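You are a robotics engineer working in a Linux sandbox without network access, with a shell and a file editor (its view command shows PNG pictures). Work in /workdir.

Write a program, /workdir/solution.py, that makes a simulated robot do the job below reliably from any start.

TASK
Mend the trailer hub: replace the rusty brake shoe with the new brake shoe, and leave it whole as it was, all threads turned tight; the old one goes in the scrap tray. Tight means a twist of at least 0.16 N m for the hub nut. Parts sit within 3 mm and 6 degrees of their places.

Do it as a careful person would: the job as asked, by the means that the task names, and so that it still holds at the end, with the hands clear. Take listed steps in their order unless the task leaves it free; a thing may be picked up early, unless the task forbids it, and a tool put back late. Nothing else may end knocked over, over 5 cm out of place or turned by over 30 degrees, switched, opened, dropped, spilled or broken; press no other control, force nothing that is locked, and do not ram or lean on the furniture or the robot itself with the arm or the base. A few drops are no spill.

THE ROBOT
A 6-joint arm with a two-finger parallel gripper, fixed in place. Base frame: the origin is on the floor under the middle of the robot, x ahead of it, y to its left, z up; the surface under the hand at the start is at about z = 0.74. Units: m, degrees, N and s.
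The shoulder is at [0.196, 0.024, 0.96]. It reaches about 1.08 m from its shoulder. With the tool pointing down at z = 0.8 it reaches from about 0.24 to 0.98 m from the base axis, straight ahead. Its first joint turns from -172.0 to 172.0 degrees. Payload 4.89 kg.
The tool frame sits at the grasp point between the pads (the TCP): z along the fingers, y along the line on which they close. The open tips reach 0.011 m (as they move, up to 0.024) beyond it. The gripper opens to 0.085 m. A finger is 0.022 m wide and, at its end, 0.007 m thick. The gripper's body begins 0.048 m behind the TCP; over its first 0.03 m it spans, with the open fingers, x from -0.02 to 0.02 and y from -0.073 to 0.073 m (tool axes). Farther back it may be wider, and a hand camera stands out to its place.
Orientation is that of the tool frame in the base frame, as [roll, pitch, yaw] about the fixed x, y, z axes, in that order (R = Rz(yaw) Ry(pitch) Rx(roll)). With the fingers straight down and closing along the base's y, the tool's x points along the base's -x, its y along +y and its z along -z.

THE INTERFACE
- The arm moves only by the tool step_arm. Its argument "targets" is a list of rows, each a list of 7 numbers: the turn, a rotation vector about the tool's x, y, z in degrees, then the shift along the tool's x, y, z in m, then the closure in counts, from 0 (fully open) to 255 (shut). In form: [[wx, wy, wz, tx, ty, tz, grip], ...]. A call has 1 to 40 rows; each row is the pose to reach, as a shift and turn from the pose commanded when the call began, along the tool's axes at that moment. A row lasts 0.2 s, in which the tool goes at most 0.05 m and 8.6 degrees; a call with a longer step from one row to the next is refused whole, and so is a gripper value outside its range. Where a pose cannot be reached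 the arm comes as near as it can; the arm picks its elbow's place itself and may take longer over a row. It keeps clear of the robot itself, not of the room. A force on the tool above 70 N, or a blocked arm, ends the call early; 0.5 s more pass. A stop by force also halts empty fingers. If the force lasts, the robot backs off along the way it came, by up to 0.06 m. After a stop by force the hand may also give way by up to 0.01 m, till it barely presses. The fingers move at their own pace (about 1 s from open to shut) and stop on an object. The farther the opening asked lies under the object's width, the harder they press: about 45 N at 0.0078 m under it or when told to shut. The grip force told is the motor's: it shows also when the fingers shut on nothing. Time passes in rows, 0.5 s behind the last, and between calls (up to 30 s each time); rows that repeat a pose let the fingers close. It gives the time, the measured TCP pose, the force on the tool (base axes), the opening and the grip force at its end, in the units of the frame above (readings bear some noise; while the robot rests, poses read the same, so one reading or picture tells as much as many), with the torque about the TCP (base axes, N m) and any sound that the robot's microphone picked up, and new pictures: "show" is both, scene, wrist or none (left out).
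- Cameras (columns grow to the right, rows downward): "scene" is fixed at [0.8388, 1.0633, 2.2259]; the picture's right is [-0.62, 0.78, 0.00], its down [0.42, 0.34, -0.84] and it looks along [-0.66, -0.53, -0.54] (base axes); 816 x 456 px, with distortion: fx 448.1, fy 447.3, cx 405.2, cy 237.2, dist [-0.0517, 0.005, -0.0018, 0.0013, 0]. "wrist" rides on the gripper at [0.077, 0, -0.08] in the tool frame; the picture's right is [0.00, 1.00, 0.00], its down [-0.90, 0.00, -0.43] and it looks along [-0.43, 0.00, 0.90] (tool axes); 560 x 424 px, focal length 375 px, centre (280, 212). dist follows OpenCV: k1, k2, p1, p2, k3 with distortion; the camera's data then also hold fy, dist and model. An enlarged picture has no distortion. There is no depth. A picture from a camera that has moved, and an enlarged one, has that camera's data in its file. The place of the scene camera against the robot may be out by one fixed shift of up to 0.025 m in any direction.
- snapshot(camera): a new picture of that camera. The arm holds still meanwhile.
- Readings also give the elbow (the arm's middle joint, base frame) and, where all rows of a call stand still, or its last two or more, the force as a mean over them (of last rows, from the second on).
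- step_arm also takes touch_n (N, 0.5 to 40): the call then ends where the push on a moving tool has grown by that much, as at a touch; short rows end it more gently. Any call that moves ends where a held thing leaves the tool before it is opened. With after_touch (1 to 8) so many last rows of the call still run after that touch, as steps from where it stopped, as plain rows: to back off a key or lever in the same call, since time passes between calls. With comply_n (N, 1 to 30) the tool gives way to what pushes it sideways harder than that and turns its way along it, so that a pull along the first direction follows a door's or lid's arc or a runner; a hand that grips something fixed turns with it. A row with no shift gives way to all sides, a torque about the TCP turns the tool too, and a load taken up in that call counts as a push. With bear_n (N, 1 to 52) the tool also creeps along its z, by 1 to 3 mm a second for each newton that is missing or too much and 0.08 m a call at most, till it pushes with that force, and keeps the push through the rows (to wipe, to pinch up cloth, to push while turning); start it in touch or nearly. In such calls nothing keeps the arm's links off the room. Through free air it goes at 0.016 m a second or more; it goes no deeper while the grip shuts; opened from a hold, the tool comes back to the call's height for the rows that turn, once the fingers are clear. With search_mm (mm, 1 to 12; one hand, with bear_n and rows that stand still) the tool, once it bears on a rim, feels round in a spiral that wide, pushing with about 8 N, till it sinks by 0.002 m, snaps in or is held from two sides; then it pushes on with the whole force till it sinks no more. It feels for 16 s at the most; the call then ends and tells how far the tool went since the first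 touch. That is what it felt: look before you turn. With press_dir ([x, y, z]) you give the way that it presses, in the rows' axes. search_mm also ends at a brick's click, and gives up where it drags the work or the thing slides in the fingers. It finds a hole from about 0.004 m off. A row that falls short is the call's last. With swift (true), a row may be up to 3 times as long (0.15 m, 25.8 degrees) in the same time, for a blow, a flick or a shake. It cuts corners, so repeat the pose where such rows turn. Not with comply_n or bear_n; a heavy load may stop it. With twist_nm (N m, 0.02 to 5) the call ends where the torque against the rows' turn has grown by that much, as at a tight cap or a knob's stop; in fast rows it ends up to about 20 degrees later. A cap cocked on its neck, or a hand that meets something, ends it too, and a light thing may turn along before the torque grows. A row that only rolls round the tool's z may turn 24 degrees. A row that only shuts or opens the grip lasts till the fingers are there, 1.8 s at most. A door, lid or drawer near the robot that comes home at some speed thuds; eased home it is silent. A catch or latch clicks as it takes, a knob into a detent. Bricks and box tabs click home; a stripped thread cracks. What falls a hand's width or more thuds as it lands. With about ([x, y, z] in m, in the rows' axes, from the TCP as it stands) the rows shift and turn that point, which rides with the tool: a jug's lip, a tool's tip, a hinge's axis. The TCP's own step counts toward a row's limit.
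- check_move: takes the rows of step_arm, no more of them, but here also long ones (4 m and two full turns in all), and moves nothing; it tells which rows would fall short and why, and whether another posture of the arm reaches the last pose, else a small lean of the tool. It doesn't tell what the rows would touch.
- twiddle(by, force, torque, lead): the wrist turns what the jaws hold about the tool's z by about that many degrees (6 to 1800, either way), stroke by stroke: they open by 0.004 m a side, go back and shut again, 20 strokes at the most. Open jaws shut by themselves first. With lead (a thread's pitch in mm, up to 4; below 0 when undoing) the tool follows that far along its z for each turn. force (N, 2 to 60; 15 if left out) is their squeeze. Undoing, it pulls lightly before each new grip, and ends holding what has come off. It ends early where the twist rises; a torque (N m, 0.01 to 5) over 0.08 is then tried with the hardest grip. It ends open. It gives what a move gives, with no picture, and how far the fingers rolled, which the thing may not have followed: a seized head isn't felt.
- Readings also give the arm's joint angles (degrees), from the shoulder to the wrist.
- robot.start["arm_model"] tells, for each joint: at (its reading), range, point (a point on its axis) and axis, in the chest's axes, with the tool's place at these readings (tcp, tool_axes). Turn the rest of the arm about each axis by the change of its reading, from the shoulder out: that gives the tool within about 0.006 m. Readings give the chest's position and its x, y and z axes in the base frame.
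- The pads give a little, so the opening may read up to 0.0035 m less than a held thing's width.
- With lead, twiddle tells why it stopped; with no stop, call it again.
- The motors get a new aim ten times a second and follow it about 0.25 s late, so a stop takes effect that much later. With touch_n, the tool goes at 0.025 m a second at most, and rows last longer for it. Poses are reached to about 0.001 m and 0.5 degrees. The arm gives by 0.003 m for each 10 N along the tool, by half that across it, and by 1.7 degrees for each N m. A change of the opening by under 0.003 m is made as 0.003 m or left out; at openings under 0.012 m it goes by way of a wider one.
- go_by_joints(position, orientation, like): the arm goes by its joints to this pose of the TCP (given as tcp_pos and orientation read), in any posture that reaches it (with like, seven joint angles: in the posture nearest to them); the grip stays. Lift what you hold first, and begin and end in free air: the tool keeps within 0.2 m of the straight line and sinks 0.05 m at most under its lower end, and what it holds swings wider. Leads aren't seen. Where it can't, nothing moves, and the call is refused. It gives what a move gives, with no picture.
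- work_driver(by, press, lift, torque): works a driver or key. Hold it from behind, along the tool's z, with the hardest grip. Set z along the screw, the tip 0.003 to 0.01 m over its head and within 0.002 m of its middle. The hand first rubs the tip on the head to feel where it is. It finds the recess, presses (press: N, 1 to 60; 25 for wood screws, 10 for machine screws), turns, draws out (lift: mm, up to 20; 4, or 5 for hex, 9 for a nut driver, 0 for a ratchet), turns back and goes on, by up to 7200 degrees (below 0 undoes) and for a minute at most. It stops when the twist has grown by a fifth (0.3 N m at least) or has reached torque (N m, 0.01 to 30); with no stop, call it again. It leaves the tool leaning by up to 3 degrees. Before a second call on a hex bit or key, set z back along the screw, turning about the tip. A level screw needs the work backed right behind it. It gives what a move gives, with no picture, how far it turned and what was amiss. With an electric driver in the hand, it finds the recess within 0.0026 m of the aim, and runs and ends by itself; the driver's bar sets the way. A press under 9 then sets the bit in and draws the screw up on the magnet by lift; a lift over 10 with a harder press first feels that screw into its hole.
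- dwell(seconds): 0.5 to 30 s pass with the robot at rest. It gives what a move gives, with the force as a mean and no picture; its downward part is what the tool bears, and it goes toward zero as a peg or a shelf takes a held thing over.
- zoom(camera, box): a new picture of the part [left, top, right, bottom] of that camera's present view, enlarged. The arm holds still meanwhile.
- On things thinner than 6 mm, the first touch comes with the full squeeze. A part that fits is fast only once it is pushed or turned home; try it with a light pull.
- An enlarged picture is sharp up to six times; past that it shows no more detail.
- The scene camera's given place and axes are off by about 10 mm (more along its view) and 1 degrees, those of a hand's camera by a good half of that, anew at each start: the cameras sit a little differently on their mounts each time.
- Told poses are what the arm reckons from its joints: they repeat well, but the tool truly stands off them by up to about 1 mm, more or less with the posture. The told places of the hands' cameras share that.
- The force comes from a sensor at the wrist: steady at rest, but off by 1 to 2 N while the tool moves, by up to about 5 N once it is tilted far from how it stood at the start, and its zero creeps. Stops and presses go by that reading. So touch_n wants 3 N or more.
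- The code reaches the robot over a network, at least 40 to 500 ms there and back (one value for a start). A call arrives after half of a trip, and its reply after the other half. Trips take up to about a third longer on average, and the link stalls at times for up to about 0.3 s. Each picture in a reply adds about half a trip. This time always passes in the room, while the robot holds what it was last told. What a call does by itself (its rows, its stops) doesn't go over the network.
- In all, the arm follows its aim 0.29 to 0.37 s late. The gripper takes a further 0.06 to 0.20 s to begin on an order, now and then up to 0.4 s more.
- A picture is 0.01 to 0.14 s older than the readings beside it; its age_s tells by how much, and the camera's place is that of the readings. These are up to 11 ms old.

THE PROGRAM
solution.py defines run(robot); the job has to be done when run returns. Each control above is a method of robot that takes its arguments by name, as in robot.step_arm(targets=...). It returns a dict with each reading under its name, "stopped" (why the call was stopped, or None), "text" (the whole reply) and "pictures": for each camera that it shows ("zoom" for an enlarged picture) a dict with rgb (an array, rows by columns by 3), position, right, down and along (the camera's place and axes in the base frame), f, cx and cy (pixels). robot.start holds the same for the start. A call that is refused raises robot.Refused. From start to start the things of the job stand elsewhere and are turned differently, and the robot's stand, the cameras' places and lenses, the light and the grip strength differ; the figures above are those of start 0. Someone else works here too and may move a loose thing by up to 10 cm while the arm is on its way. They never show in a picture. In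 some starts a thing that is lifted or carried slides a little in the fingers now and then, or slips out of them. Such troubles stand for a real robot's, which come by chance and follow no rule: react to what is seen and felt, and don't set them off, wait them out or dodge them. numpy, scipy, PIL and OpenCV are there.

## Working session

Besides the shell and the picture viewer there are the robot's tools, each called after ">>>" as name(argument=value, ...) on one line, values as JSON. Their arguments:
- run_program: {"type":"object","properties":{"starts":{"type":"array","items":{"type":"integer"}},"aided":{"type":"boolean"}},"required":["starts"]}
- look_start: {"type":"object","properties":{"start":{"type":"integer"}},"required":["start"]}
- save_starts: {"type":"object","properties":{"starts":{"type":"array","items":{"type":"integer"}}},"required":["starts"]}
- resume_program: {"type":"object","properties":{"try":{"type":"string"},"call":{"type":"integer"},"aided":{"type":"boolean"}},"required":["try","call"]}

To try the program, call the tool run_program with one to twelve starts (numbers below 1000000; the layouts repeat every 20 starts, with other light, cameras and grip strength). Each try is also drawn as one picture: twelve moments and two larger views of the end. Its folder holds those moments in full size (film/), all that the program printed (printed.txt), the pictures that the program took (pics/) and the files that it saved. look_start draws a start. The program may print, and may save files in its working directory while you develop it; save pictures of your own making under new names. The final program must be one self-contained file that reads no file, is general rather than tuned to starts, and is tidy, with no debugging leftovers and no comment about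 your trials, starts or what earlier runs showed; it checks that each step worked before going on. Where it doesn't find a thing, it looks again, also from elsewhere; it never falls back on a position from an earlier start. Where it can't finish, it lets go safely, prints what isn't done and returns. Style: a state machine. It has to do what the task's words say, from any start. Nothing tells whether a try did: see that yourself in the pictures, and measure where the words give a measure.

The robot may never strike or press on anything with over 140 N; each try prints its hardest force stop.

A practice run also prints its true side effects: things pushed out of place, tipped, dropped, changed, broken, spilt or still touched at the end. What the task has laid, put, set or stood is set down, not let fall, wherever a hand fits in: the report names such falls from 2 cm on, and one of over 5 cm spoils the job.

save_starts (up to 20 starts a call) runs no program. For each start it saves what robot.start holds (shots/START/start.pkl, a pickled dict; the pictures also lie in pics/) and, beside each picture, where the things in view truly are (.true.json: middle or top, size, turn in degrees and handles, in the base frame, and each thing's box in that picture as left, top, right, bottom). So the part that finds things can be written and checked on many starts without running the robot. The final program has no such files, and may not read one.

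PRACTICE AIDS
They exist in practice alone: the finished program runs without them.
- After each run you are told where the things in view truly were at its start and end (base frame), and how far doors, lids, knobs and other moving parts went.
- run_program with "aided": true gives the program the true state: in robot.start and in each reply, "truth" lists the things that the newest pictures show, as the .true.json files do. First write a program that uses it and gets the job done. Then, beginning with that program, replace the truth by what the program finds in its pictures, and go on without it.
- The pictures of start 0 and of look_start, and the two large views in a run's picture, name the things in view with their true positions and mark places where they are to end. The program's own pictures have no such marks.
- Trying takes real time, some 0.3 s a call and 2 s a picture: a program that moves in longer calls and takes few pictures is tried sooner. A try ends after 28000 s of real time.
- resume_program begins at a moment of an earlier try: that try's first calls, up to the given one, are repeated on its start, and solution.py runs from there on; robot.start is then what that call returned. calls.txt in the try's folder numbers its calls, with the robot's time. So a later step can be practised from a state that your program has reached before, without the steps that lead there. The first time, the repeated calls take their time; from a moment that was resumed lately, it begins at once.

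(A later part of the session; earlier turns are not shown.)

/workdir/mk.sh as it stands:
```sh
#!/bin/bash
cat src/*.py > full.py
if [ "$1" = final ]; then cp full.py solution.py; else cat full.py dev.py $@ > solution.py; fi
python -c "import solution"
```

```bash
cd /workdir; cat dev.py; cat drop1.py; cat lg.py; cat ck.sh; cat ck.py; ls runs | tail -20; df -h . | tail -1
```

```text
# ================================================================ practice only
import pickle, sys, time, traceback, base64, builtins
LOG=[]; DIGEST=[]
def print(*a):
    s=' '.join(map(str,a)); LOG.append(s)
    if not s.startswith((' ','#')): DIGEST.append(s[:150])
DROP=None   # function (job, random) -> path length at which to let go
SKIP=False; CAP=1400
class Spy:
    def __init__(s,r):
        s.r=r; s.start=r.start; s.Refused=r.Refused; s.n=0; s.t=0; s.truth=[]; s.k=0; s.job=None; s.state=''; s.drop=None; s.dropped=set()
        s.rng=np.random.default_rng(int(r.start['pictures']['wrist']['rgb'].sum()) if r.start.get('pictures') and 'wrist' in r.start['pictures'] else 0)
    def inject(s,k):
        rows=np.array(k['targets']); d=np.cumsum(np.linalg.norm(np.diff(np.vstack([np.zeros(3),rows[:,3:6]]),axis=0),axis=1))
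        if d[-1]<=s.drop: s.drop-=d[-1]; return None
        i=int(np.argmax(d>s.drop)); s.drop=None; j=s.job; s.dropped.add(j.step); shut=k['targets'][-1][6]
        opened=int(255*(1-min(j.grasp.width+.009,FULL_OPENING)/FULL_OPENING)); T=[list(r) for r in k['targets'][:min(i+3,38)]]; T+=[list(T[-1])]
        for r in T[i:]: r[6]=opened
        s.r.step_arm(targets=T); x=s.r.step_arm(targets=[[0,0,0,0,0,0,shut]]); s.n+=1
        print(f'DROP {j.part.name} at',mm(j.hub.local(j.arm.aim.point(rows[i,3:6])))); return {**x,'stopped':'the thing left the tool'}
    def __getattr__(s,name):
        def call(**k):
            s.n+=1; j=s.job; x=None
            if s.n>CAP or s.k>CAP/5: raise RuntimeError('call cap')
            if name=='step_arm' and s.drop is not None and j.arm.holding and 'touch_n' not in k and sys._getframe(2).f_code.co_name=='go': x=s.inject(k)
            x=x or getattr(s.r,name)(**k); s.t=x.get('t',s.t)
            if name=='snapshot':
                s.truth=x.get('truth') or []; p=dict(x['pictures']['wrist']); p['rgb']=cv2.imencode('.jpg',p['rgb'][:,:,::-1],[1,96,cv2.IMWRITE_JPEG_SAMPLING_FACTOR,cv2.IMWRITE_JPEG_SAMPLING_FACTOR_444])[1]
                st=lambda P:None if P is None else (P.centre,P.axes)
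                pickle.dump((p,{k:v for k,v in j.arm.now.items() if k not in('pictures','truth')},s.truth,dict(mount=j.mount,hub=st(j.hub),hold=st(j.hold),seat=st(j.part and j.part.seat),pose=st(j.part and j.part.pose))),open(f"v{s.k:03d}_{s.state}_{(j.part.name if j.part else '').replace(' ','-')}.pkl",'wb')); s.k+=1
            elif name!='check_move':
                h=[l for l in x['text'].split('\n') if l.startswith('heard')]; st=x['stopped'] or ''
                if h or (st and 'as much as' not in st) or name=='twiddle' or np.linalg.norm(x['force'])>25 and s.state!='PRESS': print(f'      [{s.n}]',name,h,st[:70],'F',x['force'],'w',x['grip_width'],'at',mm(j.hub.local(np.array(x['tcp_pos']))) if j.hub else '')
                if s.state=='INSERT' and ('touch_n' in k or sys._getframe(2).f_code.co_name=='push'):
                    L=sys._getframe(3).f_locals
                    if 'free' in L: print('      in',mm(np.array(x['tcp_pos'])-L['tool'].centre,1),np.round(x['force']-L['free'],1))
            elif 'every row is in reach' not in x['text']: print('      unreachable',mm(j.hub.local(j.arm.aim.point(k['targets'][-1][3:6]))) if j.hub else '',x['text'][:90].replace('\n',' '))
            return x
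        return call
def mm(v,d=0): return '('+' '.join(f'{x*1000:.{d}f}' for x in v)+')'
OFF={'brake drum':[0,0,-.012],'return spring':[0,0,-.005],'new brake shoe':[.0475,0,0],'rusty brake shoe':[.0475,0,0]}
def versus(spy,part,pose):
    c=pose.point(OFF.get(part.name,[0,0,0])); o=[o for o in spy.truth if o['name']==part.name.replace('new ','') and 'centre' in o]
    if not o: return 'no truth'
    o=min(o,key=lambda o:np.linalg.norm(o['centre']-c)); return f"err{mm(c-o['centre'])} true tilt {o['tilt']}"
_fit=fit; FITS=[]
def fit(views,look,pose,*a,**k):
    p=_fit(views,look,pose,*a,**k)
    if sys._getframe(2).f_code.co_name in('confirm','survey','is_scrapped','<listcomp>') and sys._getframe(3).f_code.co_name!='search' or sys._getframe(1).f_code.co_name=='gauge': FITS.append(f'{p.match:.2f}/{p.score:.2f}d{np.linalg.norm(p.centre-pose.centre)*1000:.1f}t{p.tilt:.0f}')
    return p
_search=search
def search(view,part,levels,possible):
    R=_search(view,part,levels,possible); FITS.append('S['+' '.join(f'{p.match:.2f}/{p.score:.2f}' for p in R[:1])+']'); return R
_calibrate=calibrate
def calibrate(s,g):
    R=_calibrate(s,g); FITS.append(f'n{len(s)} rms{R[2]:.2f} mount{mm(R[0][:3],1)}{np.degrees(R[0][3:]).round(2)}'); return R
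def instrument(spy,J):
    for st in State:
        n=st.name.lower()
        if not hasattr(Job,n): continue
        def w(f,st):
            def g():
                spy.state=st.name; k=spy.k; FITS.clear()
                try: return f()
                except GiveUp as e:
                    if not SKIP or J.bench is None or J.arm.holding: raise
                    print('SKIP',J.describe(J.goal,J.part),e); J.part.pose=None if J.part is not J.drum else J.part.pose; J.part.seated=False; return State.NEXT
                finally:
                    p=J.part
                    if st is State.NEXT:
                        print(f'#{J.step} {J.describe(J.goal,p)} t={spy.t:.0f} call={spy.n}'); open('log.txt','w').write('\n'.join(LOG)+'\n')
                        D={k:v for k,v in J.__dict__.items() if k not in('robot','arm','view') and not callable(v)}; A={k:v for k,v in J.arm.__dict__.items() if k not in('robot','now')}
                        try: open(f'ck{J.step:02d}_{spy.n}.ck','wb').write(dumps((D,A)))
                        except Exception as e: print(' no checkpoint',e)
                    elif st in(State.LOCATE,State.APPROACH) and FITS:
                        print(f'  {st.name} v{k}',*FITS,*(('seated' if p.seated else mm(J.hub.local(p.pose.point(p.nose)))+f' tilt {p.pose.tilt:.0f}',versus(spy,p,p.pose)) if p.pose else ()))
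                    elif st is State.CALIBRATE: print('  CAL',*FITS,'level %.4f'%J.hub.centre[2],versus(spy,J.drum,J.hub.shifted(.0825*UP)))
                    elif st is State.GRIP:
                        print(f'  GRIP w={J.arm.opening} yaw {wrap(yaw_of(J.grasp.tool.axes)-J.hub.yaw):.0f} lean {180-J.grasp.tool.tilt:.0f} cost {J.grasp.cost:.1f} fits {J.grasp.fits}')
                        spy.drop=DROP(J,spy.rng) if DROP and J.step not in spy.dropped else None
                    elif st in(State.PRESS,State.TIGHTEN): print(' ',st.name,'fast',p.fast)
                    elif FITS or st in(State.SET_DOWN,State.RECOVER): print(f'  {st.name} v{k}',*FITS,mm(J.hub.local(J.arm.pose.centre)) if J.hub else '')
            return g
        setattr(J,n,w(getattr(J,n),st))
def dumps(x):
    import io
    class P(pickle.Pickler):
        def persistent_id(s,o): return ('c',o.__name__) if isinstance(o,type) and globals().get(o.__name__) is o and o.__module__==Job.__module__ else ('g',o.name) if isinstance(o,Goal) else None
    b=io.BytesIO(); P(b).dump(x); return b.getvalue()
def loads(b):
    import io
    class U(pickle.Unpickler):
        def persistent_load(s,i): return globals()[i[1]] if i[0]=='c' else Goal[i[1]]
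    return U(io.BytesIO(b)).load()
CHECKPOINT=None
def prepare(J,spy): pass
def run(robot):
    spy=Spy(robot)
    if CHECKPOINT:
        D,A=loads(base64.b64decode(CHECKPOINT)); spy.start={**robot.start,'arm_model':{'point':[[0,0,0]],'tcp':[0,0,0],'axis':[[0,0,1]]*2,'range':[[0,175]]*7},'chest position':np.zeros(3)}
    J=spy.job=Job(spy)
    if CHECKPOINT: J.__dict__.update(D); J.arm.__dict__.update(A); J.step-=1
    instrument(spy,J); prepare(J,spy)
    try: J.run()
    except Exception: print(traceback.format_exc()); DIGEST.append(traceback.format_exc()[-600:])
    print('END t',spy.t,'calls',spy.n); open('log.txt','w').write('\n'.join(LOG)+'\n')
    builtins.print('\n'.join(DIGEST[-3:]))
SKIP=True
def DROP(J,r):
    if r.random()>(.9 if isinstance(J.part,Shoe) else .35): return None
    return r.uniform(.03,.45 if isinstance(J.part,(Shoe,ReturnSpring,Drum,DustCap)) else .2 if J.part.ahead else .28)
def prepare(J,spy):
    cap=J.brake_parts[0]; spy.flip=spy.rng.random()<.4
    f=SteadyCap.note_face
    def note_face(s,view,pose):
        f(s,view,pose)
        if spy.flip and J.goal is Goal.FITTED and abs(pose.axes[2,2])>.96:
            if s.up is None: s.up=-UP
            else: spy.flip=False; print('FLIPPED')
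    SteadyCap.note_face=note_face
import sys,re,glob
# lg.py run-pattern [steps...] : one line for each plain step, detail for the chosen ones
for r in sorted(glob.glob('runs/'+sys.argv[1])):
    try: T=open(r+'/log.txt').read()
    except Exception: print(r,'no log'); continue
    S=re.split(r'(?m)^#',T)[1:]; print('==',r[5:],T.strip().split('\n')[-1]); want=sys.argv[2:]
    for s,nx in zip(S,S[1:]+['t=0']):
        L=s.strip().split('\n'); n=L[0].split()[0]; dt=float(re.search(r't=(\d+)',nx)[1])-float(re.search(r't=(\d+)',L[0])[1])
        tr=[l.split(': ')[-1] if not l.startswith(('SKIP','Giving')) else l[:90] for l in L[1:] if not l.startswith((' ','END','The hub'))]; g=sum('GRIP' in l for l in L); ins=sum(l.startswith('      in') for l in L)
        if n in want:
            print('#'+L[0]); k=0
            for l in L[1:]:
                if l.startswith('      in'): k+=1; last=l; continue
                if k: print(f'   {k}x',last.strip()); k=0
                if re.search('unreachable|left the tool|  RECOVER|heard: pop',l): continue
                print(re.sub(r' 0\.[0-3]\d/-?0\.\d+d[\d.]+t\d+','',l).replace('true tilt','tt').replace('0.','.')[:170])
        elif not want and (tr or g>1 or ins>4 or s.count('PRESS')>1): print(' #'+L[0].split(' t=')[0],f'{dt:.0f}s g{g} i{ins}','; '.join(re.sub(r'DROP .* at','DROP',t).replace('it has left the fingers','left').replace('the fingers met something on their way','met').replace('it is not where it seemed to be','mirage').replace('the fingers have not closed on it','noclose') for t in tr))
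#!/bin/bash
# ck.sh run step [extras] : builds a solution that resumes at that step; prints the call number
f=$(ls runs/$1/ck$2_*.ck); echo "CHECKPOINT='$(base64 -w0 $f)'" > ck.py; shift; shift; ./mk.sh ck.py $@; echo $f
CHECKPOINT='gASVDRwAAAAAAAB9lCiMBW1vdW50lIwWbnVtcHkuX2NvcmUubXVsdGlhcnJheZSMDF9yZWNvbnN0cnVjdJSTlIwFbnVtcHmUjAduZGFycmF5lJOUSwCFlEMBYpSHlFKUKEsBSwaFlGgFjAVkdHlwZZSTlIwCZjiUiYiHlFKUKEsDjAE8lE5OTkr/////Sv////9LAHSUYolDMBGWdvET3V+/g1ON7MM/Zj+2qQSoTkdtv8Ne1TEoEEm/iYPmuJV/fr9sW27a/wNyP5R0lGKMA2h1YpSMAWOUjARQb3NllIaUUSmBlH2UKIwGY2VudHJllGgEaAdLAIWUaAmHlFKUKEsBSwOFlGgRiUMYwZYx2fVF5T/nxZIU+RTSv3+utmJ/2ec/lHSUYowEYXhlc5RoBGgHSwCFlGgJh5RSlChLAUsDSwOGlGgRiUNItHC45/OY5j/C8kVNRqjmvwAAAAAAAAAAwvJFTUao5j+0cLjn85jmPwAAAAAAAAAAAAAAAAAAAAAAAAAAAAAAAAAAAAAAAPA/lHSUYowFbWF0Y2iURwAAAAAAAAAAjAVzY29yZZRHAAAAAAAAAAB1YowFYmVuY2iUaBeMBUJlbmNolIaUUSmBlH2UKGgWaBqMBnRoaW5nc5RdlChoF4wHRHVzdENhcJSGlFEpgZR9lCiMBHBvc2WUaBdoGIaUUSmBlH2UKGgcaARoB0sAhZRoCYeUUpQoSwFLA4WUaBGJQxhRkVPn4DzaP3tsa14b/Ne/DEYldQKa6D+UdJRiaCNoBGgHSwCFlGgJh5RSlChLAUsDSwOGlGgRiUNI3KuI4PM/5z8kGd/BxvzlvwAAAAAAAAAAJRnfwcb85T/cq4jg8z/nPwAAAAAAAAAAAAAAAAAAAAAAAAAAAAAAAP///////+8/lHSUYmgqaAKMBnNjYWxhcpSTlGgRQwjIVgQNJ3XvP5SGlFKUaCtoSGgRQwhBw0ndqwzhP5SGlFKUdWKMBHNlYXSUaBdoGIaUUSmBlH2UKGgcaARoB0sAhZRoCYeUUpQoSwFLA4WUaBGJQxjBljHZ9UXlP+fFkhT5FNK/FPJBz2bV6z+UdJRiaCNoBGgHSwCFlGgJh5RSlChLAUsDSwOGlGgRiUNItHC45/OY5j/C8kVNRqjmvwAAAAAAAAAAwvJFTUao5j+0cLjn85jmPwAAAAAAAAAAAAAAAAAAAAAAAAAAAAAAAAAAAAAAAPA/lHSUYmgqRwAAAAAAAAAAaCtHAAAAAAAAAAB1YowEaGFuZJRHQGDibMDxz7aMBGdhemWUR0Bg4mzA8c+2jARzaWRllEdAYOJswPHPtowCdXCUTowEc3VyZZSIjAZzZWF0ZWSUiYwEZmFzdJSJdWJoF4wDTnV0lIaUUSmBlH2UKGg3aBdoGIaUUSmBlH2UKGgcaARoB0sAhZRoCYeUUpQoSwFLA4WUaBGJQxhWI8jLVE3hP9EojCMFS8q/J3UCmggb6D+UdJRiaCNoBGgHSwCFlGgJh5RSlChLAUsDSwOGlGgRiUNIlmcXaDKE5j9NiC/e5rzmvwAAAAAAAAAATYgv3ua85j+WZxdoMoTmPwAAAAAAAAAAAAAAAAAAAAAAAAAAAAAAAP7//////+8/lHSUYmgqaEhoEUMIAAAAAAAA8D+UhpRSlGgraEhoEUMId3d3dx0m6z+UhpRSlHViaE9oF2gYhpRRKYGUfZQoaBxoBGgHSwCFlGgJh5RSlChLAUsDhZRoEYlDGMGWMdn1ReU/58WSFPkU0r9S/Bhz1xLsP5R0lGJoI2gEaAdLAIWUaAmHlFKUKEsBSwNLA4aUaBGJQ0i0cLjn85jmP8LyRU1GqOa/AAAAAAAAAADC8kVNRqjmP7RwuOfzmOY/AAAAAAAAAAAAAAAAAAAAAAAAAAAAAAAAAAAAAAAA8D+UdJRiaCpHAAAAAAAAAABoK0cAAAAAAAAAAHViaF9HQGDibMDxz7ZoYEdAYOJswPHPtmhhR0Bg4mzA8c+2aGJOaGOIaGSJaGWJdWJoF4wGV2FzaGVylIaUUSmBlH2UKGg3aBdoGIaUUSmBlH2UKGgcaARoB0sAhZRoCYeUUpQoSwFLA4WUaBGJQxjAZy9ID87iP/dVVMOAZcS//hhz1xLy5z+UdJRiaCNoBGgHSwCFlGgJh5RSlCh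LAUsDSwOGlGgRiUNInW9PUgeY5T/UHlTbo53nvwAAAAAAAAAA1B5U26Od5z+db09SB5jlPwAAAAAAAAAAAAAAAAAAAAAAAAAAAAAAAAAAAAAAAPA/lHSUYmgqaEhoEUMIAAAAAAAA8D+UhpRSlGgraEhoEUMI27Zt23qv5D+UhpRSlHViaE9oF2gYhpRRKYGUfZQoaBxoBGgHSwCFlGgJh5RSlChLAUsDhZRoEYlDGMGWMdn1ReU/58WSFPkU0r8ryxDHurjrP5R0lGJoI2gEaAdLAIWUaAmHlFKUKEsBSwNLA4aUaBGJQ0i0cLjn85jmP8LyRU1GqOa/AAAAAAAAAADC8kVNRqjmP7RwuOfzmOY/AAAAAAAAAAAAAAAAAAAAAAAAAAAAAAAAAAAAAAAA8D+UdJRiaCpHAAAAAAAAAABoK0cAAAAAAAAAAHViaF9HQGDibMDxz7ZoYEdAYOJswPHPtmhhR0Bg4mzA8c+2aGJOaGOIaGSJaGWJdWJoF4wHQmVhcmluZ5SGlFEpgZR9lChoN2gXaBiGlFEpgZR9lChoHGgEaAdLAIWUaAmHlFKUKEsBSwOFlGgRiUMYP07vABQP3T+k2k7tPiTTv7y4jQbwFug/lHSUYmgjaARoB0sAhZRoCYeUUpQoSwFLA0sDhpRoEYlDSEmQLtTB/eU/8zYgZgY/578AAAAAAAAAAPM2IGYGP+c/SZAu1MH95T8AAAAAAAAAAAAAAAAAAAAAAAAAAAAAAAAAAAAAAADwP5R0lGJoKmhIaBFDCAAAAAAAAPA/lIaUUpRoK2hIaBFDCAAAAKAP/tw/lIaUUpR1YmhPaBdoGIaUUSmBlH2UKGgcaARoB0sAhZRoCYeUUpQoSwFLA4WUaBGJQxjBljHZ9UXlP+fFkhT5FNK/b1Z9rrZi6z+UdJRiaCNoBGgHSwCFlGgJh5RSlChLAUsDSwOGlGgRiUNItHC45/OY5j/C8kVNRqjmvwAAAAAAAAAAwvJFTUao5j+0cLjn85jmPwAAAAAAAAAAAAAAAAAAAAAAAAAAAAAAAAAAAAAAAPA/lHSUYmgqRwAAAAAAAAAAaCtHAAAAAAAAAAB1YmhfR0Bg4mzA8c+2aGBHQGDibMDxz7ZoYUdAYOJswPHPtmhiTmhjiGhkiWhliXViaBeMBERydW2UhpRRKYGUfZQoaDdoF2gYhpRRKYGUfZQoaBxoBGgHSwCFlGgJh5RSlChLAUsDhZRoEYlDGMGWMdn1ReU/58WSFPkU0r8jH/RsVn3qP5R0lGJoI2gEaAdLAIWUaAmHlFKUKEsBSwNLA4aUaBGJQ0i0cLjn85jmP8LyRU1GqOa/AAAAAAAAAADC8kVNRqjmP7RwuOfzmOY/AAAAAAAAAAAAAAAAAAAAAAAAAAAAAAAAAAAAAAAA8D+UdJRiaCpHAAAAAAAAAABoK0cAAAAAAAAAAHViaE9o42hfR0Bg4mzA8c+2aGBHQGDibMDxz7ZoYUdAYOJswPHPtmhiTmhjiGhkiGhliHViaBeMBFRyYXmUhpRRKYGUfZQoaDdOaE9OaF9OaGBOaGFOaGJOaGOJaGSJaGWJdWJoF4wEU2hvZZSGlFEpgZR9lChoN05oT05oX05oYE5oYU5oYk5oY4loZIloZYl1YmWMBGRydW2UaOCMBWxldmVslGhIaBFDCH+utmJ/2ec/lIaUUpSMBXN0YW5klGgEaAdLAIWUaAmHlFKUKEsBS1dLBIaUaBGJQuAKAADBljHZ9UXlP+fFkhT5FNK/eS0hH/Rs7D+amZmZmZmJP8GWMdn1ReU/58WSFPkU0r8xTKYKRiXrP0w3iUFg5ZA/wZYx2fVF5T/nxZIU+RTSv5iyDHGsi+k/ObTIdr6fmj/BljHZ9UXlP+fFkhT5FNK/ddcS8kHP6D8K16NwPQq3P9ZVBLkOoeY/GhTNSeG5zr9mqmBUUifqP/yp8dJNYmA/rNde+dzq4z/BAT+EAc3Uv2aqYFRSJ+o//Knx0k1iYD/aXpzLJ0flP4YEfbhEJNm/e1ioNc076D8730+Nl26SP0i44SpZsOQ/HpL5bXP31797WKg1zTvoPzvfT42XbpI/txEniooZ5D+2H3YjosrWv3tYqDXNO+g/O99PjZdukj8ma2zpu4LjP0+t8tjQndW/e1ioNc076D8730+Nl26SP5TEsUjt6+I/6Dpvjv9w1L97WKg1zTvoPzvfT42XbpI/Ax73px5V4j+AyOtDLkTTv3tYqDXNO+g/O99PjZdukj9ydzwHUL7hPxhWaPlcF9K/e1ioNc076D8730+Nl26SPw0Y3nCQ3eU/Y7cHd6f21797WKg1zTvoPzvfT42XbpI/fHEj0MFG5T/8RIQs1snWv3tYqDXNO+g/O99PjZdukj/rymgv86/kP5T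SAOIEndW/e1ioNc076D8730+Nl26SP1kkro4kGeQ/LGB9lzNw1L97WKg1zTvoPzvfT42XbpI/yH3z7VWC4z/F7flMYkPTv3tYqDXNO+g/O99PjZdukj831zhNh+viP117dgKRFtK/e1ioNc076D8730+Nl26SP6Uwfqy4VOI/9gjzt7/p0L97WKg1zTvoPzvfT42XbpI/QdEfFvlz5j9AapI1CsnWv3tYqDXNO+g/O99PjZdukj+wKmV1Kt3lP9n3Dus4nNW/e1ioNc076D8730+Nl26SPx+EqtRbRuU/cYWLoGdv1L97WKg1zTvoPzvfT42XbpI/jd3vM42v5D8KEwhWlkLTv3tYqDXNO+g/O99PjZdukj/8NjWTvhjkP6KghAvFFdK/e1ioNc076D8730+Nl26SP2qQevLvgeM/Oi4BwfPo0L97WKg1zTvoPzvfT42XbpI/2em/USHr4j+md/vsRHjPv3tYqDXNO+g/O99PjZdukj91imG7YQrnPx4dHfRsm9W/e1ioNc076D8730+Nl26SP+TjphqTc+Y/tqqZqZtu1L97WKg1zTvoPzvfT42XbpI/Uj3secTc5T9POBZfykHTv3tYqDXNO+g/O99PjZdukj/BljHZ9UXlP+fFkhT5FNK/e1ioNc076D8730+Nl26SPzDwdjgnr+Q/gFMPyifo0L97WKg1zTvoPzvfT42XbpI/nkm8l1gY5D8wwhf/rHbPv3tYqDXNO+g/O99PjZdukj8NowH3iYHjP2DdEGoKHc2/e1ioNc076D8730+Nl26SP6lDo2DKoOc/+8+nss9t1L97WKg1zTvoPzvfT42XbpI/F53ov/sJ5z+UXSRo/kDTv3tYqDXNO+g/O99PjZdukj+G9i0fLXPmPyzroB0tFNK/e1ioNc076D8730+Nl26SP/VPc35e3OU/xHgd01vn0L97WKg1zTvoPzvfT42XbpI/Y6m43Y9F5T+6DDQRFXXPv3tYqDXNO+g/O99PjZdukj/SAv48wa7kP+onLXxyG82/e1ioNc076D8730+Nl26SP0FcQ5zyF+Q/HEMm58/Byr97WKg1zTvoPzvfT42XbpI/3fzkBTM36D/YgjJxMkDTv3tYqDXNO+g/O99PjZdukj9LViplZKDnP3EQryZhE9K/e1ioNc076D8730+Nl26SP7qvb8SVCec/CZ4r3I/m0L97WKg1zTvoPzvfT42XbpI/KQm1I8dy5j9DV1AjfXPPv3tYqDXNO+g/O99PjZdukj+XYvqC+NvlP3RySY7aGc2/e1ioNc076D8730+Nl26SPwa8P+IpReU/pY1C+TfAyr97WKg1zTvoPzvfT42XbpI/dRWFQVuu5D/WqDtklWbIv3tYqDXNO+g/O99PjZdukj8Qtiarm83oP7Y1vS+VEtK/e1ioNc076D8730+Nl26SP38PbArNNug/TsM55cPl0L97WKg1zTvoPzvfT42XbpI/7mixaf6f5z/NoWw15XHPv3tYqDXNO+g/O99PjZdukj9cwvbILwnnP/68ZaBCGM2/e1ioNc076D8730+Nl26SP8sbPChhcuY/L9heC6C+yr97WKg1zTvoPzvfT42XbpI/OnWBh5Lb5T9g81d2/WTIv3tYqDXNO+g/O99PjZdukj+ozsbmw0TlP5AOUeFaC8a/e1ioNc076D8730+Nl26SP5DLdkuJl+M/I0XO6C7s5L9WUiegibDrP7gehetRuJ4/AmJXdYyc5D9zVKyQgfDlv2iz6nO1FfA/uB6F61G4nj/0SgM2737kPzAx6hgsBOS/VlInoImw6z+4HoXrUbieP2Xh41/yg+U/gEDIwH4I5b9os+pztRXwP7gehetRuJ4/V8qPIFVm5T88HQZJKRzjv1ZSJ6CJsOs/uB6F61G4nj/IYHBKWGvmP4ws5PB7IOS/aLPqc7UV8D+4HoXrUbieP7pJHAu7TeY/SgkieSY04r9WUiegibDrP7gehetRuJ4/LOD8NL5S5z+aGAAheTjjv2iz6nO1FfA/uB6F61G4nj8dyaj1IDXnP1b1PakjTOG/VlInoImw6z+4HoXrUbieP49fiR8kOug/pgQcUXZQ4r9os+pztRXwP7gehetRuJ4/gEg14IYc6D9j4VnZIGTgv1ZSJ6CJsOs/uB6F61G4nj/y3hUKiiHpP7PwN4FzaOG/aLPqc7UV8D+4HoXrUbieP+THwcrsA+k/4JrrEjz43r9WUiegibDrP7gehetRuJ4/Vl6i9O8I6j/A3FOxcIDgv2iz6nO1FfA/uB6F61G4nj9HR061UuvpP/pyI3M2KN2/VlInoImw6z+4HoXrUbieP7ndLt9V8Oo/mpHfwtsw379os+pztRXwP7gehetRuJ4/qsban7jS6j8US1vTMFjbv1Z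SJ6CJsOs/uB6F61G4nj8cXbvJu9frP7NpFyPWYN2/aLPqc7UV8D+4HoXrUbiePw5GZ4oeuus/LSOTMyuI2b9WUiegibDrP7gehetRuJ4/f9xHtCG/7D/NQU+D0JDbv2iz6nO1FfA/uB6F61G4nj9xxfN0hKHsP0f7ypMluNe/VlInoImw6z+4HoXrUbieP+Jb1J6Hpu0/5hmH48rA2b9os+pztRXwP7gehetRuJ4/1ESAX+qI7T9h0wL0H+jVv1ZSJ6CJsOs/uB6F61G4nj9G22CJ7Y3uPwDyvkPF8Ne/aLPqc7UV8D+4HoXrUbiePzfEDEpQcO4/eqs6VBoY1L9WUiegibDrP7gehetRuJ4/qVrtc1N17z8ayvajvyDWv2iz6nO1FfA/uB6F61G4nj+aQ5k0tlfvP5ODcrQUSNK/VlInoImw6z+4HoXrUbiePwbtPK9cLvA/M6IuBLpQ1L9os+pztRXwP7gehetRuJ4/f+GSD44f8D+uW6oUD3jQv1ZSJ6CJsOs/uB6F61G4nj+4LIOkD6LwP056ZmS0gNK/aLPqc7UV8D+4HoXrUbiePzAh2QRBk/A/kGfE6RJQzb9WUiegibDrP7gehetRuJ4/aWzJmcIV8T9oUp7ErrDQv2iz6nO1FfA/uB6F61G4nj+UdJRidWKMCGR1c3RfY2FwlGg1aPlo4IwEdHJheZRo84wIb2xkX3Nob2WUaBeMCVJ1c3R5U2hvZZSGlFEpgZR9lChoN05oT05oX05oYE5oYU5oYk5oY4loZIloZYl1YowIbmV3X3Nob2WUaPeMCWh1Yl9wYXJ0c5RdlChoNWhoaJBouGjgZYwHc3ByaW5nc5RdlChoF4wMUmV0dXJuU3ByaW5nlIaUUSmBlH2UKGg3TmhPTmhfTmhgTmhhTmhiTmhjiWhkiWhliYwEaG9tZZRLAEe/pSVGCqZMMEc/q2RaHKwIMYeUjARzcG90lEc/s7ZFocrAg0c/s7ZFocrAg4aUdWJoF2oRAQAAhpRRKYGUfZQoaDdOaE9OaF9OaGBOaGFOaGJOaGOJaGSJaGWJahUBAABLAEc/pSVGCqZMMEc/q2RaHKwIMYeUahcBAABHv7O2RaHKwINHP7O2RaHKwIOGlHViZYwLYnJha2VfcGFydHOUXZQoaBeMCVN0ZWFkeUNhcJSGlFEpgZR9lChoN05oT05oX05oYE5oYU5oYk5oY4loZIloZYl1YmgXjAxTdGVhZHlTcHJpbmeUhpRRKYGUfZQoaDdOaE9OaF9OaGBOaGFOaGJOaGOJaGSJaGWJdWJqEwEAAGoaAQAAZYwEcGxhbpRdlCiMAWeUjANIVUKUhpRRToaUaioBAACMBlBBUktFRJSGlFFoNYaUaioBAABqLgEAAIaUUWhohpRqKgEAAGouAQAAhpRRaJCGlGoqAQAAai4BAACGlFFouIaUaioBAACMBkZJVFRFRJSGlFFouIaUaioBAABqNwEAAIaUUWiQhpRqKgEAAGo3AQAAhpRRaGiGlGoqAQAAai4BAACGlFFoaIaUaioBAABqLgEAAIaUUWiQhpRqKgEAAGouAQAAhpRRaLiGlGWMBHN0ZXCUSwWMBGdvYWyUaioBAABqNwEAAIaUUYwEcGFydJRouIwFZ3Jhc3CUaBeMBUdyYXNwlIaUUSmBlH2UKIwEdG9vbJRoF2gYhpRRKYGUfZQoaBxoBGgHSwCFlGgJh5RSlChLAUsDhZRoEYlDGMGWMdn1ReU/58WSFPkU0r9rwODzpwvsP5R0lGJoI2gEaAdLAIWUaAmHlFKUKEsBSwNLA4aUaBGJQ0jA8kVNRqjmv7VwuOfzmOY/RaIf/CvtmDy1cLjn85jmP8DyRU1GqOY/6DN4oxL+mDwAAAAAAAAAAAdcFDMmpqE8AAAAAAAA8L+UdJRiaCpHAAAAAAAAAABoK0cAAAAAAAAAAHVijAV3aWR0aJRHP6gQYk3S8aqMB29wZW5pbmeURz+uuFHrhR64jARjb3N0lGhIaBFDCAAAAAAAAAAAlIaUUpSMBGZpdHOUiHVijARob2xklE6MBnJvdW5kc5RLAIwHcHJlc3Nlc5RLAIwHbWlyYWdlc5RdlIwGbWlzc2VzlF2UdX2UKIwDYWltlGgXaBiGlFEpgZR9lChoHGgEaAdLAIWUaAmHlFKUKEsBSwOFlGgRiUMYlkynYl4Q3T86AqmXiBbTvya05VyKK+w/lHSUYmgjaARoB0sAhZRoCYeUUpQoSwFLA0sDhpRoEYlDSJvHnZecpea/I64UDp+b5j9flLQj3EAoPyBtDAGfm+Y/hWiapJyl5j/QSk44WEYovwQeaUVDKDG/CPH8PkPolr6qCZrt///vv5R0lGJoKkcAAAAAAAAAAGgrRwAAAAAAAAAAdWKMA2d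hcJRHP7XWOIZZSvWMC2xlYXN0X3dpZHRolE6MBnNvdW5kc5SMCmhlYXJkOiBwb3CUjARiYXNllGgEaAdLAIWUaAmHlFKUKEsBSwOFlGgRiUMY2qz6XG3Frj8tQxzr4jYaP5p3nKIjue4/lHSUYowJc2lkZV9zdGVwlGhIaBFDCJSvXwvVKME/lIaUUpSMCnJvbGxfbGltaXSUR0BloAAAAAAAdYaULg=='
042_start146
043_start101
044_start101
045_start102
045_start103
045_start107
045_start108
045_start111
045_start114
046_start102
046_start103
046_start108
046_start111
046_start114
047_start101
048_start161
048_start164
048_start167
048_start170
048_start173
/dev/vda        252G  3.2G   78G   4% /
```

```bash
cd /workdir; python lg.py '048*'; python lg.py '048_start161' 16 | head -70
```

```text
== 048_start161 END t 3304.3 calls 1401
 #4 take off the hub nut 180s g2 i0 DROP (-10 44 187); left; mirage
 #6 take off the small bearing 187s g2 i0 DROP (-18 16 194); left
 #10 take off the steady spring 70s g2 i0 DROP (-83 -8 121); left
 #14 scrap the rusty brake shoe 86s g2 i0 DROP (28 143 129); left
 #15 fit the new brake shoe 156s g2 i1 DROP (27 143 129); left
 #16 fit the return spring 522s g10 i0 DROP (-12 -24 201); left; met; met; met; met; met; met; met; met; met; SKIP fit the return spring too many attempts
 #19 fit the steady cap 357s g9 i1 DROP (-57 0 109); left; left; mirage; met; met; met
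 #21 fit the return spring 486s g8 i3 met; met; DROP (-7 78 208); left; noclose
 #22 fit the brake drum 91s g2 i10 DROP (-260 -46 112); left
 #23 fit the small bearing -2490s g12 i60 left; DROP (-19 16 196); left; left; Traceback (most recent call last):; call cap; 
== 048_start164 END t 2907.7 calls 1278
 #3 take off the dust cap 715s g4 i0 DROP (-53 25 214); left; met; mirage; noclose; mirage; mirage; mirage; mirage; noclose; mirage; SKIP take off the dust cap too many attempts
 #4 take off the hub nut 124s g2 i0 DROP (-13 56 176); left
 #5 take off the thrust washer 47s g2 i0 DROP (20 85 156); left
 #16 fit the return spring 450s g9 i1 DROP (-34 -57 200); left; met; met; met; out of reach; met; met
 #19 fit the steady cap 240s g6 i1 DROP (-223 100 155); left; FLIPPED
 #24 fit the thrust washer 137s g6 i1 mirage; met; met; met; met; met
 #26 fit the dust cap 566s g3 i0 mirage; mirage; mirage; mirage; met; mirage; mirage; noclose; mirage; noclose; SKIP fit the dust cap too many attempts
== 048_start167 END t 1331.4 calls 548
 #5 take off the thrust washer 33s g1 i0 DROP (31 133 99); left
 #6 take off the small bearing 69s g2 i0 DROP (-72 62 158); left
 #12 take off the return spring 110s g2 i0 DROP (-23 -7 201); left
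 #14 scrap the rusty brake shoe 125s g3 i0 DROP (-142 46 142); left
 #15 fit the new brake shoe 121s g2 i1 DROP (83 143 120); left
 #16 fit the return spring -800s g11 i0 left; met; the force on the tool passed its limit at 112 N (the readings are from after the stop); the commanded pose is now the measured one; met; met; met; the force on the tool passed its limit at 80 N (the readings are from after the stop); the commanded pose is now the measured one; met; met; met; Giving up: too many attempts. Not done: fit the return spring; fit the return spring; fit 
== 048_start170 END t 3001.1 calls 1091
 #5 take off the thrust washer 56s g2 i0 DROP (21 90 153); left
 #7 take off the brake drum 37s g1 i0 DROP (-216 -37 146); left
 #14 scrap the rusty brake shoe 101s g2 i0 DROP (0 143 129); left
 #15 fit the new brake shoe 111s g2 i1 DROP (-82 143 130); left
 #16 fit the return spring 681s g7 i0 DROP (0 -41 200); left; met; met; met; met; met; the force on the tool passed its limit at 92 N (the readings are from after the stop); the commanded pose is now the measured one; mirage; mirage; mirage; SKIP fit the return spring too many attempts
 #17 fit the return spring 414s g7 i1 DROP (11 46 201); left; out of reach; noclose; noclose
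 #18 fit the steady spring 177s g6 i1 DROP (-79 81 108); left; met; met; met
 #21 fit the return spring 642s g9 i0 met; the force on the tool passed its limit at 70 N (the readings are from after the stop); the commanded pose is now the measured one; met; the force on the tool passed its limit at 70 N (the readings are from after the stop); the commanded pose is now the measured one; met; out of reach; met; met; met; met; SKIP fit the return spring too many attempts
 #22 fit the brake drum 59s g1 i10 
== 048_start173 END t 3409.8 calls 1348
 #3 take off the dust cap 673s g4 i0 DROP (-53 24 214); left; mirage; mirage; met; mirage; mirage; mirage; met; noclose; mirage; SKIP take off the dust cap too many attempts
 #14 scrap the rusty brake shoe 78s g2 i0 DROP (28 143 130); left
 #15 fit the new brake shoe 142s g2 i1 DROP (55 143 130); left
 #16 fit the return spring 878s g3 i0 noclose; mirage; met; met; mirage; mirage; mirage; mirage; mirage; mirage; SKIP fit the return spring too many attempts
 #21 fit the return spring 715s g4 i0 met; mirage; met; mirage; mirage; met; mirage; mirage; mirage; noclose; SKIP fit the return spring too many attempts
 #23 fit the small bearing 70s g2 i1 DROP (-107 92 125); left
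 #26 fit the dust cap -3212s g0 i0 mirage; mirage; mirage; Traceback (most recent call last):; call cap; 
== 048_start161 END t 3304.3 calls 1401
#16 fit the return spring t=951 call=425
  LOCATE v73 .84/.42d.1t0 (-77 76 2) tilt 0 err(1 0 1) tt 0
  GRIP w=.0461 yaw 135 lean 0 cost .0 fits True
DROP return spring at (-12 -24 201)
fit the return spring: it has left the fingers
  LOCATE v76 S[.95/.36] (-28 9 46) tilt 41 err(-0 1 10) tt 163
  APPROACH v77 S[.95/.36] S[.95/.39] S[1.00/.39] (-27 12 54) tilt 164 err(-0 -0 1) tt 163
  GRIP w=.0151 yaw -148 lean 30 cost 5.5 fits False
fit the return spring: the fingers met something on their way
  LOCATE v79 .92/.32d.5t164 (-26 12 54) tilt 164 err(0 -1 1) tt 161
  APPROACH v80 S[.88/.31] S[.88/.34] S[.97/.38] (-26 12 54) tilt 163 err(0 -0 1) tt 161
  GRIP w=.0151 yaw 167 lean 30 cost 5.5 fits False
fit the return spring: the fingers met something on their way
  LOCATE v82 .77/.30d1.1t163 (-25 11 54) tilt 163 err(0 -0 1) tt 157
  APPROACH v83 S[.89/.32] S[.84/.30] S[.73/.37] (-24 11 53) tilt 159 err(0 0 1) tt 157
  GRIP w=.0151 yaw -149 lean 30 cost 5.5 fits False
fit the return spring: the fingers met something on their way
  LOCATE v85 S[.83/.30] (-22 12 49) tilt 155 err(1 1 -3) tt 157
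  APPROACH v86 S[.83/.30] S[.84/.31] S[.84/.27] (-24 11 53) tilt 158 err(0 0 1) tt 157
  GRIP w=.0144 yaw -149 lean 15 cost 4.0 fits False
fit the return spring: the fingers met something on their way
  LOCATE v88 .83/.31d.2t158 (-24 12 53) tilt 158 err(0 0 1) tt 156
  APPROACH v89 S[.84/.28] S[.72/.26] S[.83/.33] (-24 11 53) tilt 158 err(0 0 0) tt 156
  GRIP w=.0144 yaw 32 lean 30 cost 5.5 fits False
fit the return spring: the fingers met something on their way
  LOCATE v91 .88/.33d.1t158 (-24 11 53) tilt 158 err(0 0 0) tt 157
  APPROACH v92 S[.84/.31] S[.83/.30] S[.91/.28] (-24 11 53) tilt 155 err(0 -0 2) tt 157
  GRIP w=.0148 yaw 122 lean 30 cost 5.5 fits False
fit the return spring: the fingers met something on their way
  LOCATE v94 .98/.36d.3t155 (-23 11 53) tilt 155 err(1 0 2) tt 155
  APPROACH v95 S[.88/.30] S[.72/.26] S[.84/.29] (-24 11 53) tilt 156 err(1 0 1) tt 155
  GRIP w=.0148 yaw 122 lean 15 cost 4.0 fits False
fit the return spring: the fingers met something on their way
  LOCATE v97 .95/.37d.2t156 (-24 11 53) tilt 156 err(1 -0 1) tt 155
  APPROACH v98 S[.88/.30] S[.73/.22] S[.81/.29] (-24 11 53) tilt 156 err(1 -0 1) tt 155
  GRIP w=.0144 yaw 77 lean 30 cost 5.5 fits False
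fit the return spring: the fingers met something on their way
  LOCATE v100 .97/.38d.1t156 (-24 11 53) tilt 156 err(1 -0 1) tt 155
  APPROACH v101 S[.92/.33] S[.77/.27] S[.80/.29] (-24 11 53) tilt 156 err(1 -0 1) tt 155
  GRIP w=.0144 yaw -148 lean 0 cost 2.5 fits False
fit the return spring: the fingers met something on their way
SKIP fit the return spring too many attempts
```

```bash
cd /workdir; cat h0.py; cat crop.py; cat pk.py; cat h3.py; cat u0.py; cat ed.py; cat mock2.py
```

```text
from u0 import *
OFF={'brake drum':[0,0,-.012],'return spring':[0,0,-.005],'new brake shoe':[.0485,0,0],'rusty brake shoe':[.0485,0,0]}
KIND={'dust cap':DustCap,'hub nut':Nut,'thrust washer':Washer,'small bearing':Bearing,'brake drum':Drum,'steady cap':SteadyCap,'steady spring':SteadySpring,'return spring':lambda:ReturnSpring(1),'new brake shoe':Shoe,'rusty brake shoe':RustyShoe,'scrap tray':Tray}
def name_of(v): return v.name.split('_')[-1][:-4].replace('-',' ')
def true_of(v,name,near=None):
    n={'new brake shoe':'brake shoe'}.get(name,name)
    o=[o for o in v.truth if o['name']==n and 'centre' in o]
    if not o: return None
    near=np.array(v.now['tcp_pos']) if near is None else near
    return min(o,key=lambda o:span(o['centre'],near))
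def setup(v,name):
    """a bench as the program would have it; kin from truth"""
    part=KIND[name](); hub=v.hub; drum=Drum().mount(hub,0,0) if name!='brake drum' else part
    if v.seat is not None: part.seat=v.seat; part.hand=part.side=part.gaze=hub.yaw+90
    o=tru(v,'brake drum')
    if name!='brake drum':
        if o is None: drum.pose=hub.carry(upright([-.26,-.045,.0505])); drum.seated=False
        else: drum.pose=upright(np.array(o['centre'])+.012*UP,o['yaw']); drum.seated=span(o['centre'],hub.centre)<.01
    things=[part,drum]; me=true_of(v,name)
    for o in v.truth:
        n={'brake shoe':'new brake shoe'}.get(o['name'],o['name'])
        if o is me or n not in KIND or n=='brake drum' or 'centre' not in o: continue
        t=KIND[n](); t.pose=upright(o['centre'],o['yaw']); t.pose=t.pose.shifted(-t.pose.axes@np.array(OFF.get(n,[0,0,0.]))); things.append(t)
    if not drum.seated:
        things+=[Block().mount(hub,0,0),Block().mount(hub.carry(upright([0,0,0],180)),0,0)]
    part.pose=v.pose
    return part,Bench(hub,things,drum),me
def err(name,pose,o): return pose.point(OFF.get(name,[0,0,0]))-o['centre']
import sys
from h0 import *
ims=[]
for f in sorted(f for p in sys.argv[3:] for f in glob.glob(p)):
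    v=loadf(f); n=name_of(v); o=true_of(v,n)
    if not o: continue
    x,y=v.project(np.array(o['centre'])); s=int(375*2.8*KIND[n]().radius/np.linalg.norm(v.position-o['centre']))+10; S=int(sys.argv[2])
    if not(0<x<560 and 0<y<424): continue
    im=cv2.getRectSubPix(v.picture['rgb'][:,:,::-1].copy(),(s,s),(float(x),float(y))); im=cv2.resize(im,(S,S),interpolation=cv2.INTER_CUBIC)
    cv2.putText(im,f"{f[5:8]} {f.split('/')[1][9:]} {f.split('/')[-1][1:4]} t{o['tilt']}",(2,14),0,.5,(0,255,255),1,16); ims.append(im)
sheet(ims,int(sys.argv[1]))
import sys
from u0 import *
sheet([pic(loadf(f)) for f in sys.argv[3:]],int(sys.argv[1]),sc=float(sys.argv[2]))
import sys
from h0 import *
ims=[]
for f in sorted(f for pat in sys.argv[3:] for f in glob.glob(pat)):
    v=loadf(f); name=name_of(v); p,b,me=setup(v,name)
    R=b.search(v,p,[])
    if R and me: print(f[5:-4],me['tilt'],*[f"{mm(err(name,r,me))} t{r.tilt:.0f} {r.match:.2f}/{r.score:.2f}" for r in R[:2]])
    ims.append(draw(v,p.look_at(R[0].axes).outline,R[0]) if R else pic(v))
sheet(ims,int(sys.argv[1]),sc=float(sys.argv[2]))
import pickle,glob,time,json
exec(''.join(open(f).read() for f in sorted(glob.glob('src/*.py'))))
def loadf(f,mount=None):
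    r=pickle.load(open(f,'rb')); p,l,t=r[:3]; x=r[3] if len(r)>3 else {}
    if p['rgb'].ndim<3: p['rgb']=cv2.imdecode(p['rgb'],1)[:,:,::-1].copy()
    v=View(p,x.get('mount',np.zeros(6)) if mount is None else mount); v.truth=t; v.now=l; v.name=f
    for k in('hub','hold','seat','pose'): setattr(v,k,Pose(*x[k]) if x.get(k) else None)
    v.tool=Pose(np.array(l['tcp_pos']),Rotation.from_euler('xyz',l['orientation'],degrees=True).as_matrix())
    return v
def load(d,pat,mount=None): return [loadf(f,mount) for f in sorted(glob.glob(f'runs/{d}/v*{pat}.pkl'))]
def tru(v,name,near=None):
    near=v.now['tcp_pos'] if near is None else near
    o=[o for o in v.truth if o['name']==name]
    return min(o,key=lambda o:np.linalg.norm(np.array(o['centre'])-near)) if o else None
def pic(v,sc=1):
    im=cv2.resize(v.picture['rgb'][:,:,::-1],None,fx=sc,fy=sc,interpolation=cv2.INTER_CUBIC)
    if hasattr(v,'name'): cv2.putText(im,v.name[5:-4].replace('_start',' '),(4,16),0,.55,(0,255,255),1,16)
    return im
def draw(v,o,p,sc=1,im=None):
    if im is None: im=pic(v,sc)
    ray=p.local(v.position)-o[:,:3]
    a,b=(ray*o[:,6:9]).sum(1)>0,(ray*o[:,9:12]).sum(1)>0; live=np.where(o[:,12]>0,a^b,a&b)
    for q in (v.project(p.point(o[live,:3]))+.5)*sc-.5: cv2.circle(im,(int(q[0]*16),int(q[1]*16)),20,(0,255,0),-1,16,4)
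    return im
def sheet(ims,cols,name='m.png',sc=1):
    ims=[cv2.resize(i,None,fx=sc,fy=sc,interpolation=cv2.INTER_AREA) for i in ims]
    while len(ims)%cols: ims.append(ims[0]*0)
    cv2.imwrite(name,np.vstack([np.hstack(ims[i:i+cols]) for i in range(0,len(ims),cols)]))
def mm(v,d=0): return '('+' '.join(f'{x*1000:.{d}f}' for x in v)+')'
def rep(f,a,b):
    s=open('src/'+f).read(); assert s.count(a)==1,(f,a,s.count(a)); open('src/'+f,'w').write(s.replace(a,b))
def between(f,a,b,new):
    s=open('src/'+f).read(); i=s.index(a); j=s.index(b,i); open('src/'+f,'w').write(s[:i]+new+s[j:])
import sys,pickle,glob,time
G={'__name__':'builtins'}; exec(compile(open('/workdir/solution.py').read(),'solution.py','exec'),G); globals().update(G)
#.write(''.join(open(f).read() for f in sorted(glob.glob('src/*.py'))))
class R:
    class Refused(Exception): pass
    def __init__(s,n):
        s.start=pickle.load(open(f'shots/{n}/start.pkl','rb')); s.P=Pose(np.array(s.start['tcp_pos']),Rotation.from_euler('xyz',s.start['orientation'],degrees=True).as_matrix())
        s.t=0; s.calls=0; s.w=FULL_OPENING; s.j6=s.start['joint angles'][6]; s.j1=s.start['joint angles'][0]; s.turned=0; s.pics=0; s.room=1
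    def rep(s,stopped=None,text=''):
        return {'t':s.t,'stopped':stopped,'text':text,'tcp_pos':s.P.centre,'orientation':Rotation.from_matrix(s.P.axes).as_euler('xyz',degrees=True),'force':[0,0,0],'grip_width':s.w,'joint angles':[s.j1,0,0,0,0,0,s.j6]}
    def step_arm(s,targets,touch_n=None):
        s.calls+=1; P0=s.P; prev=P0
        assert 1<=len(targets)<=40
        for r in targets:
            P=P0.carry(Pose(np.array(r[3:6]),Rotation.from_rotvec(r[:3],degrees=True).as_matrix())); d=prev.relate(P); rv=Rotation.from_matrix(d.axes).as_rotvec(degrees=True)
            assert np.linalg.norm(d.centre)<=.05 and (np.linalg.norm(rv)<=8.6 or np.linalg.norm(rv[:2])<.01 and abs(rv[2])<=24),(d,rv)
            j1=J.arm.posture(P)[0]; s.j6+=wrap(j1-s.j1)-wrap(yaw_of(P.axes)-yaw_of(prev.axes)); s.j1=j1; assert abs(s.j6)<175.5,s.j6
            w=FULL_OPENING*(1-r[6]/255)
            if J.grasp and s.state in('GRIP','LOOSEN','INSERT','SET_DOWN'): w=max(w,J.grasp.width)
            s.t+=.2+abs(w-s.w)*10; s.w=w; prev=P
            if J.bench and not touch_n and s.state not in('PRESS','LOOSEN'):
                room=hand_room(P,w,J.bench.posts(J.part))
                if room<s.room: s.room=room
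        s.t+=.8; s.P=prev
        if touch_n and s.state!='GRIP':
            s.P=prev.shifted({'CALIBRATE':.02,'SET_DOWN':.01,'INSERT':.004,'PRESS':.003}[s.state]*UP); return s.rep('changed by as much as was asked')
        if s.state=='PRESS': return s.rep(None,'heard: snap')
        return s.rep()
    def check_move(s,targets):
        s.calls+=1; s.t+=.3; P=s.P.point(targets[-1][3:6]); return {'t':s.t,'text':'every row is in reach' if span(P,J.arm.base)<.9 else 'no'}
    def twiddle(s,**k): s.t+=60; s.w=.045; return s.rep('rose to the torque')
    def snapshot(s,camera):
        s.pics+=1; s.t+=.5; p=dict(s.start['pictures']['wrist']); p['position']=s.P.point([.077,0,-.08]); A=s.P.axes
        p['right'],p['down'],p['along']=A@[0,1,0],A@[-.9,0,-.43],A@[-.43,0,.9]; return {'pictures':{'wrist':p}}
HUB=upright([.665,-.283,.745],45)
def fit_(views,look,pose,*a,**k):
    ok=not(look.colour=='rust' and r.state=='SURVEY' and abs(wrap(pose.yaw-45))<90); return Pose(pose.centre,pose.axes,1.*ok,1.*ok)
def search_(view,part,levels,possible):
    possible(view.position+view.rays(np.array([[100.,100],[200,200]]))*.2,levels[0])
    p={None:HUB.carry(upright([0,0,.0825])),'brake drum':HUB.carry(upright([0,0,.0825])),'scrap tray':HUB.carry(upright([.335,.075,.015])),'new brake shoe':HUB.carry(upright(np.array([.19,.06,.0165])-polar(.0485,SY),SY))}[part.name]; p.match=p.score=1; return [p]
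SY=float(sys.argv[1]) if len(sys.argv)>1 else 200
G['_fit']=fit_; G['_search']=search_; G['_calibrate']=lambda s,g:(np.zeros(6),g,.2)
r=R(1); import os; os.makedirs('/tmp/mk',exist_ok=True); os.chdir('/tmp/mk')
def prep(j,spy):
    global J; J=j; R.state=property(lambda s:spy.state)
G['prepare']=prep; G['run'](r)
```

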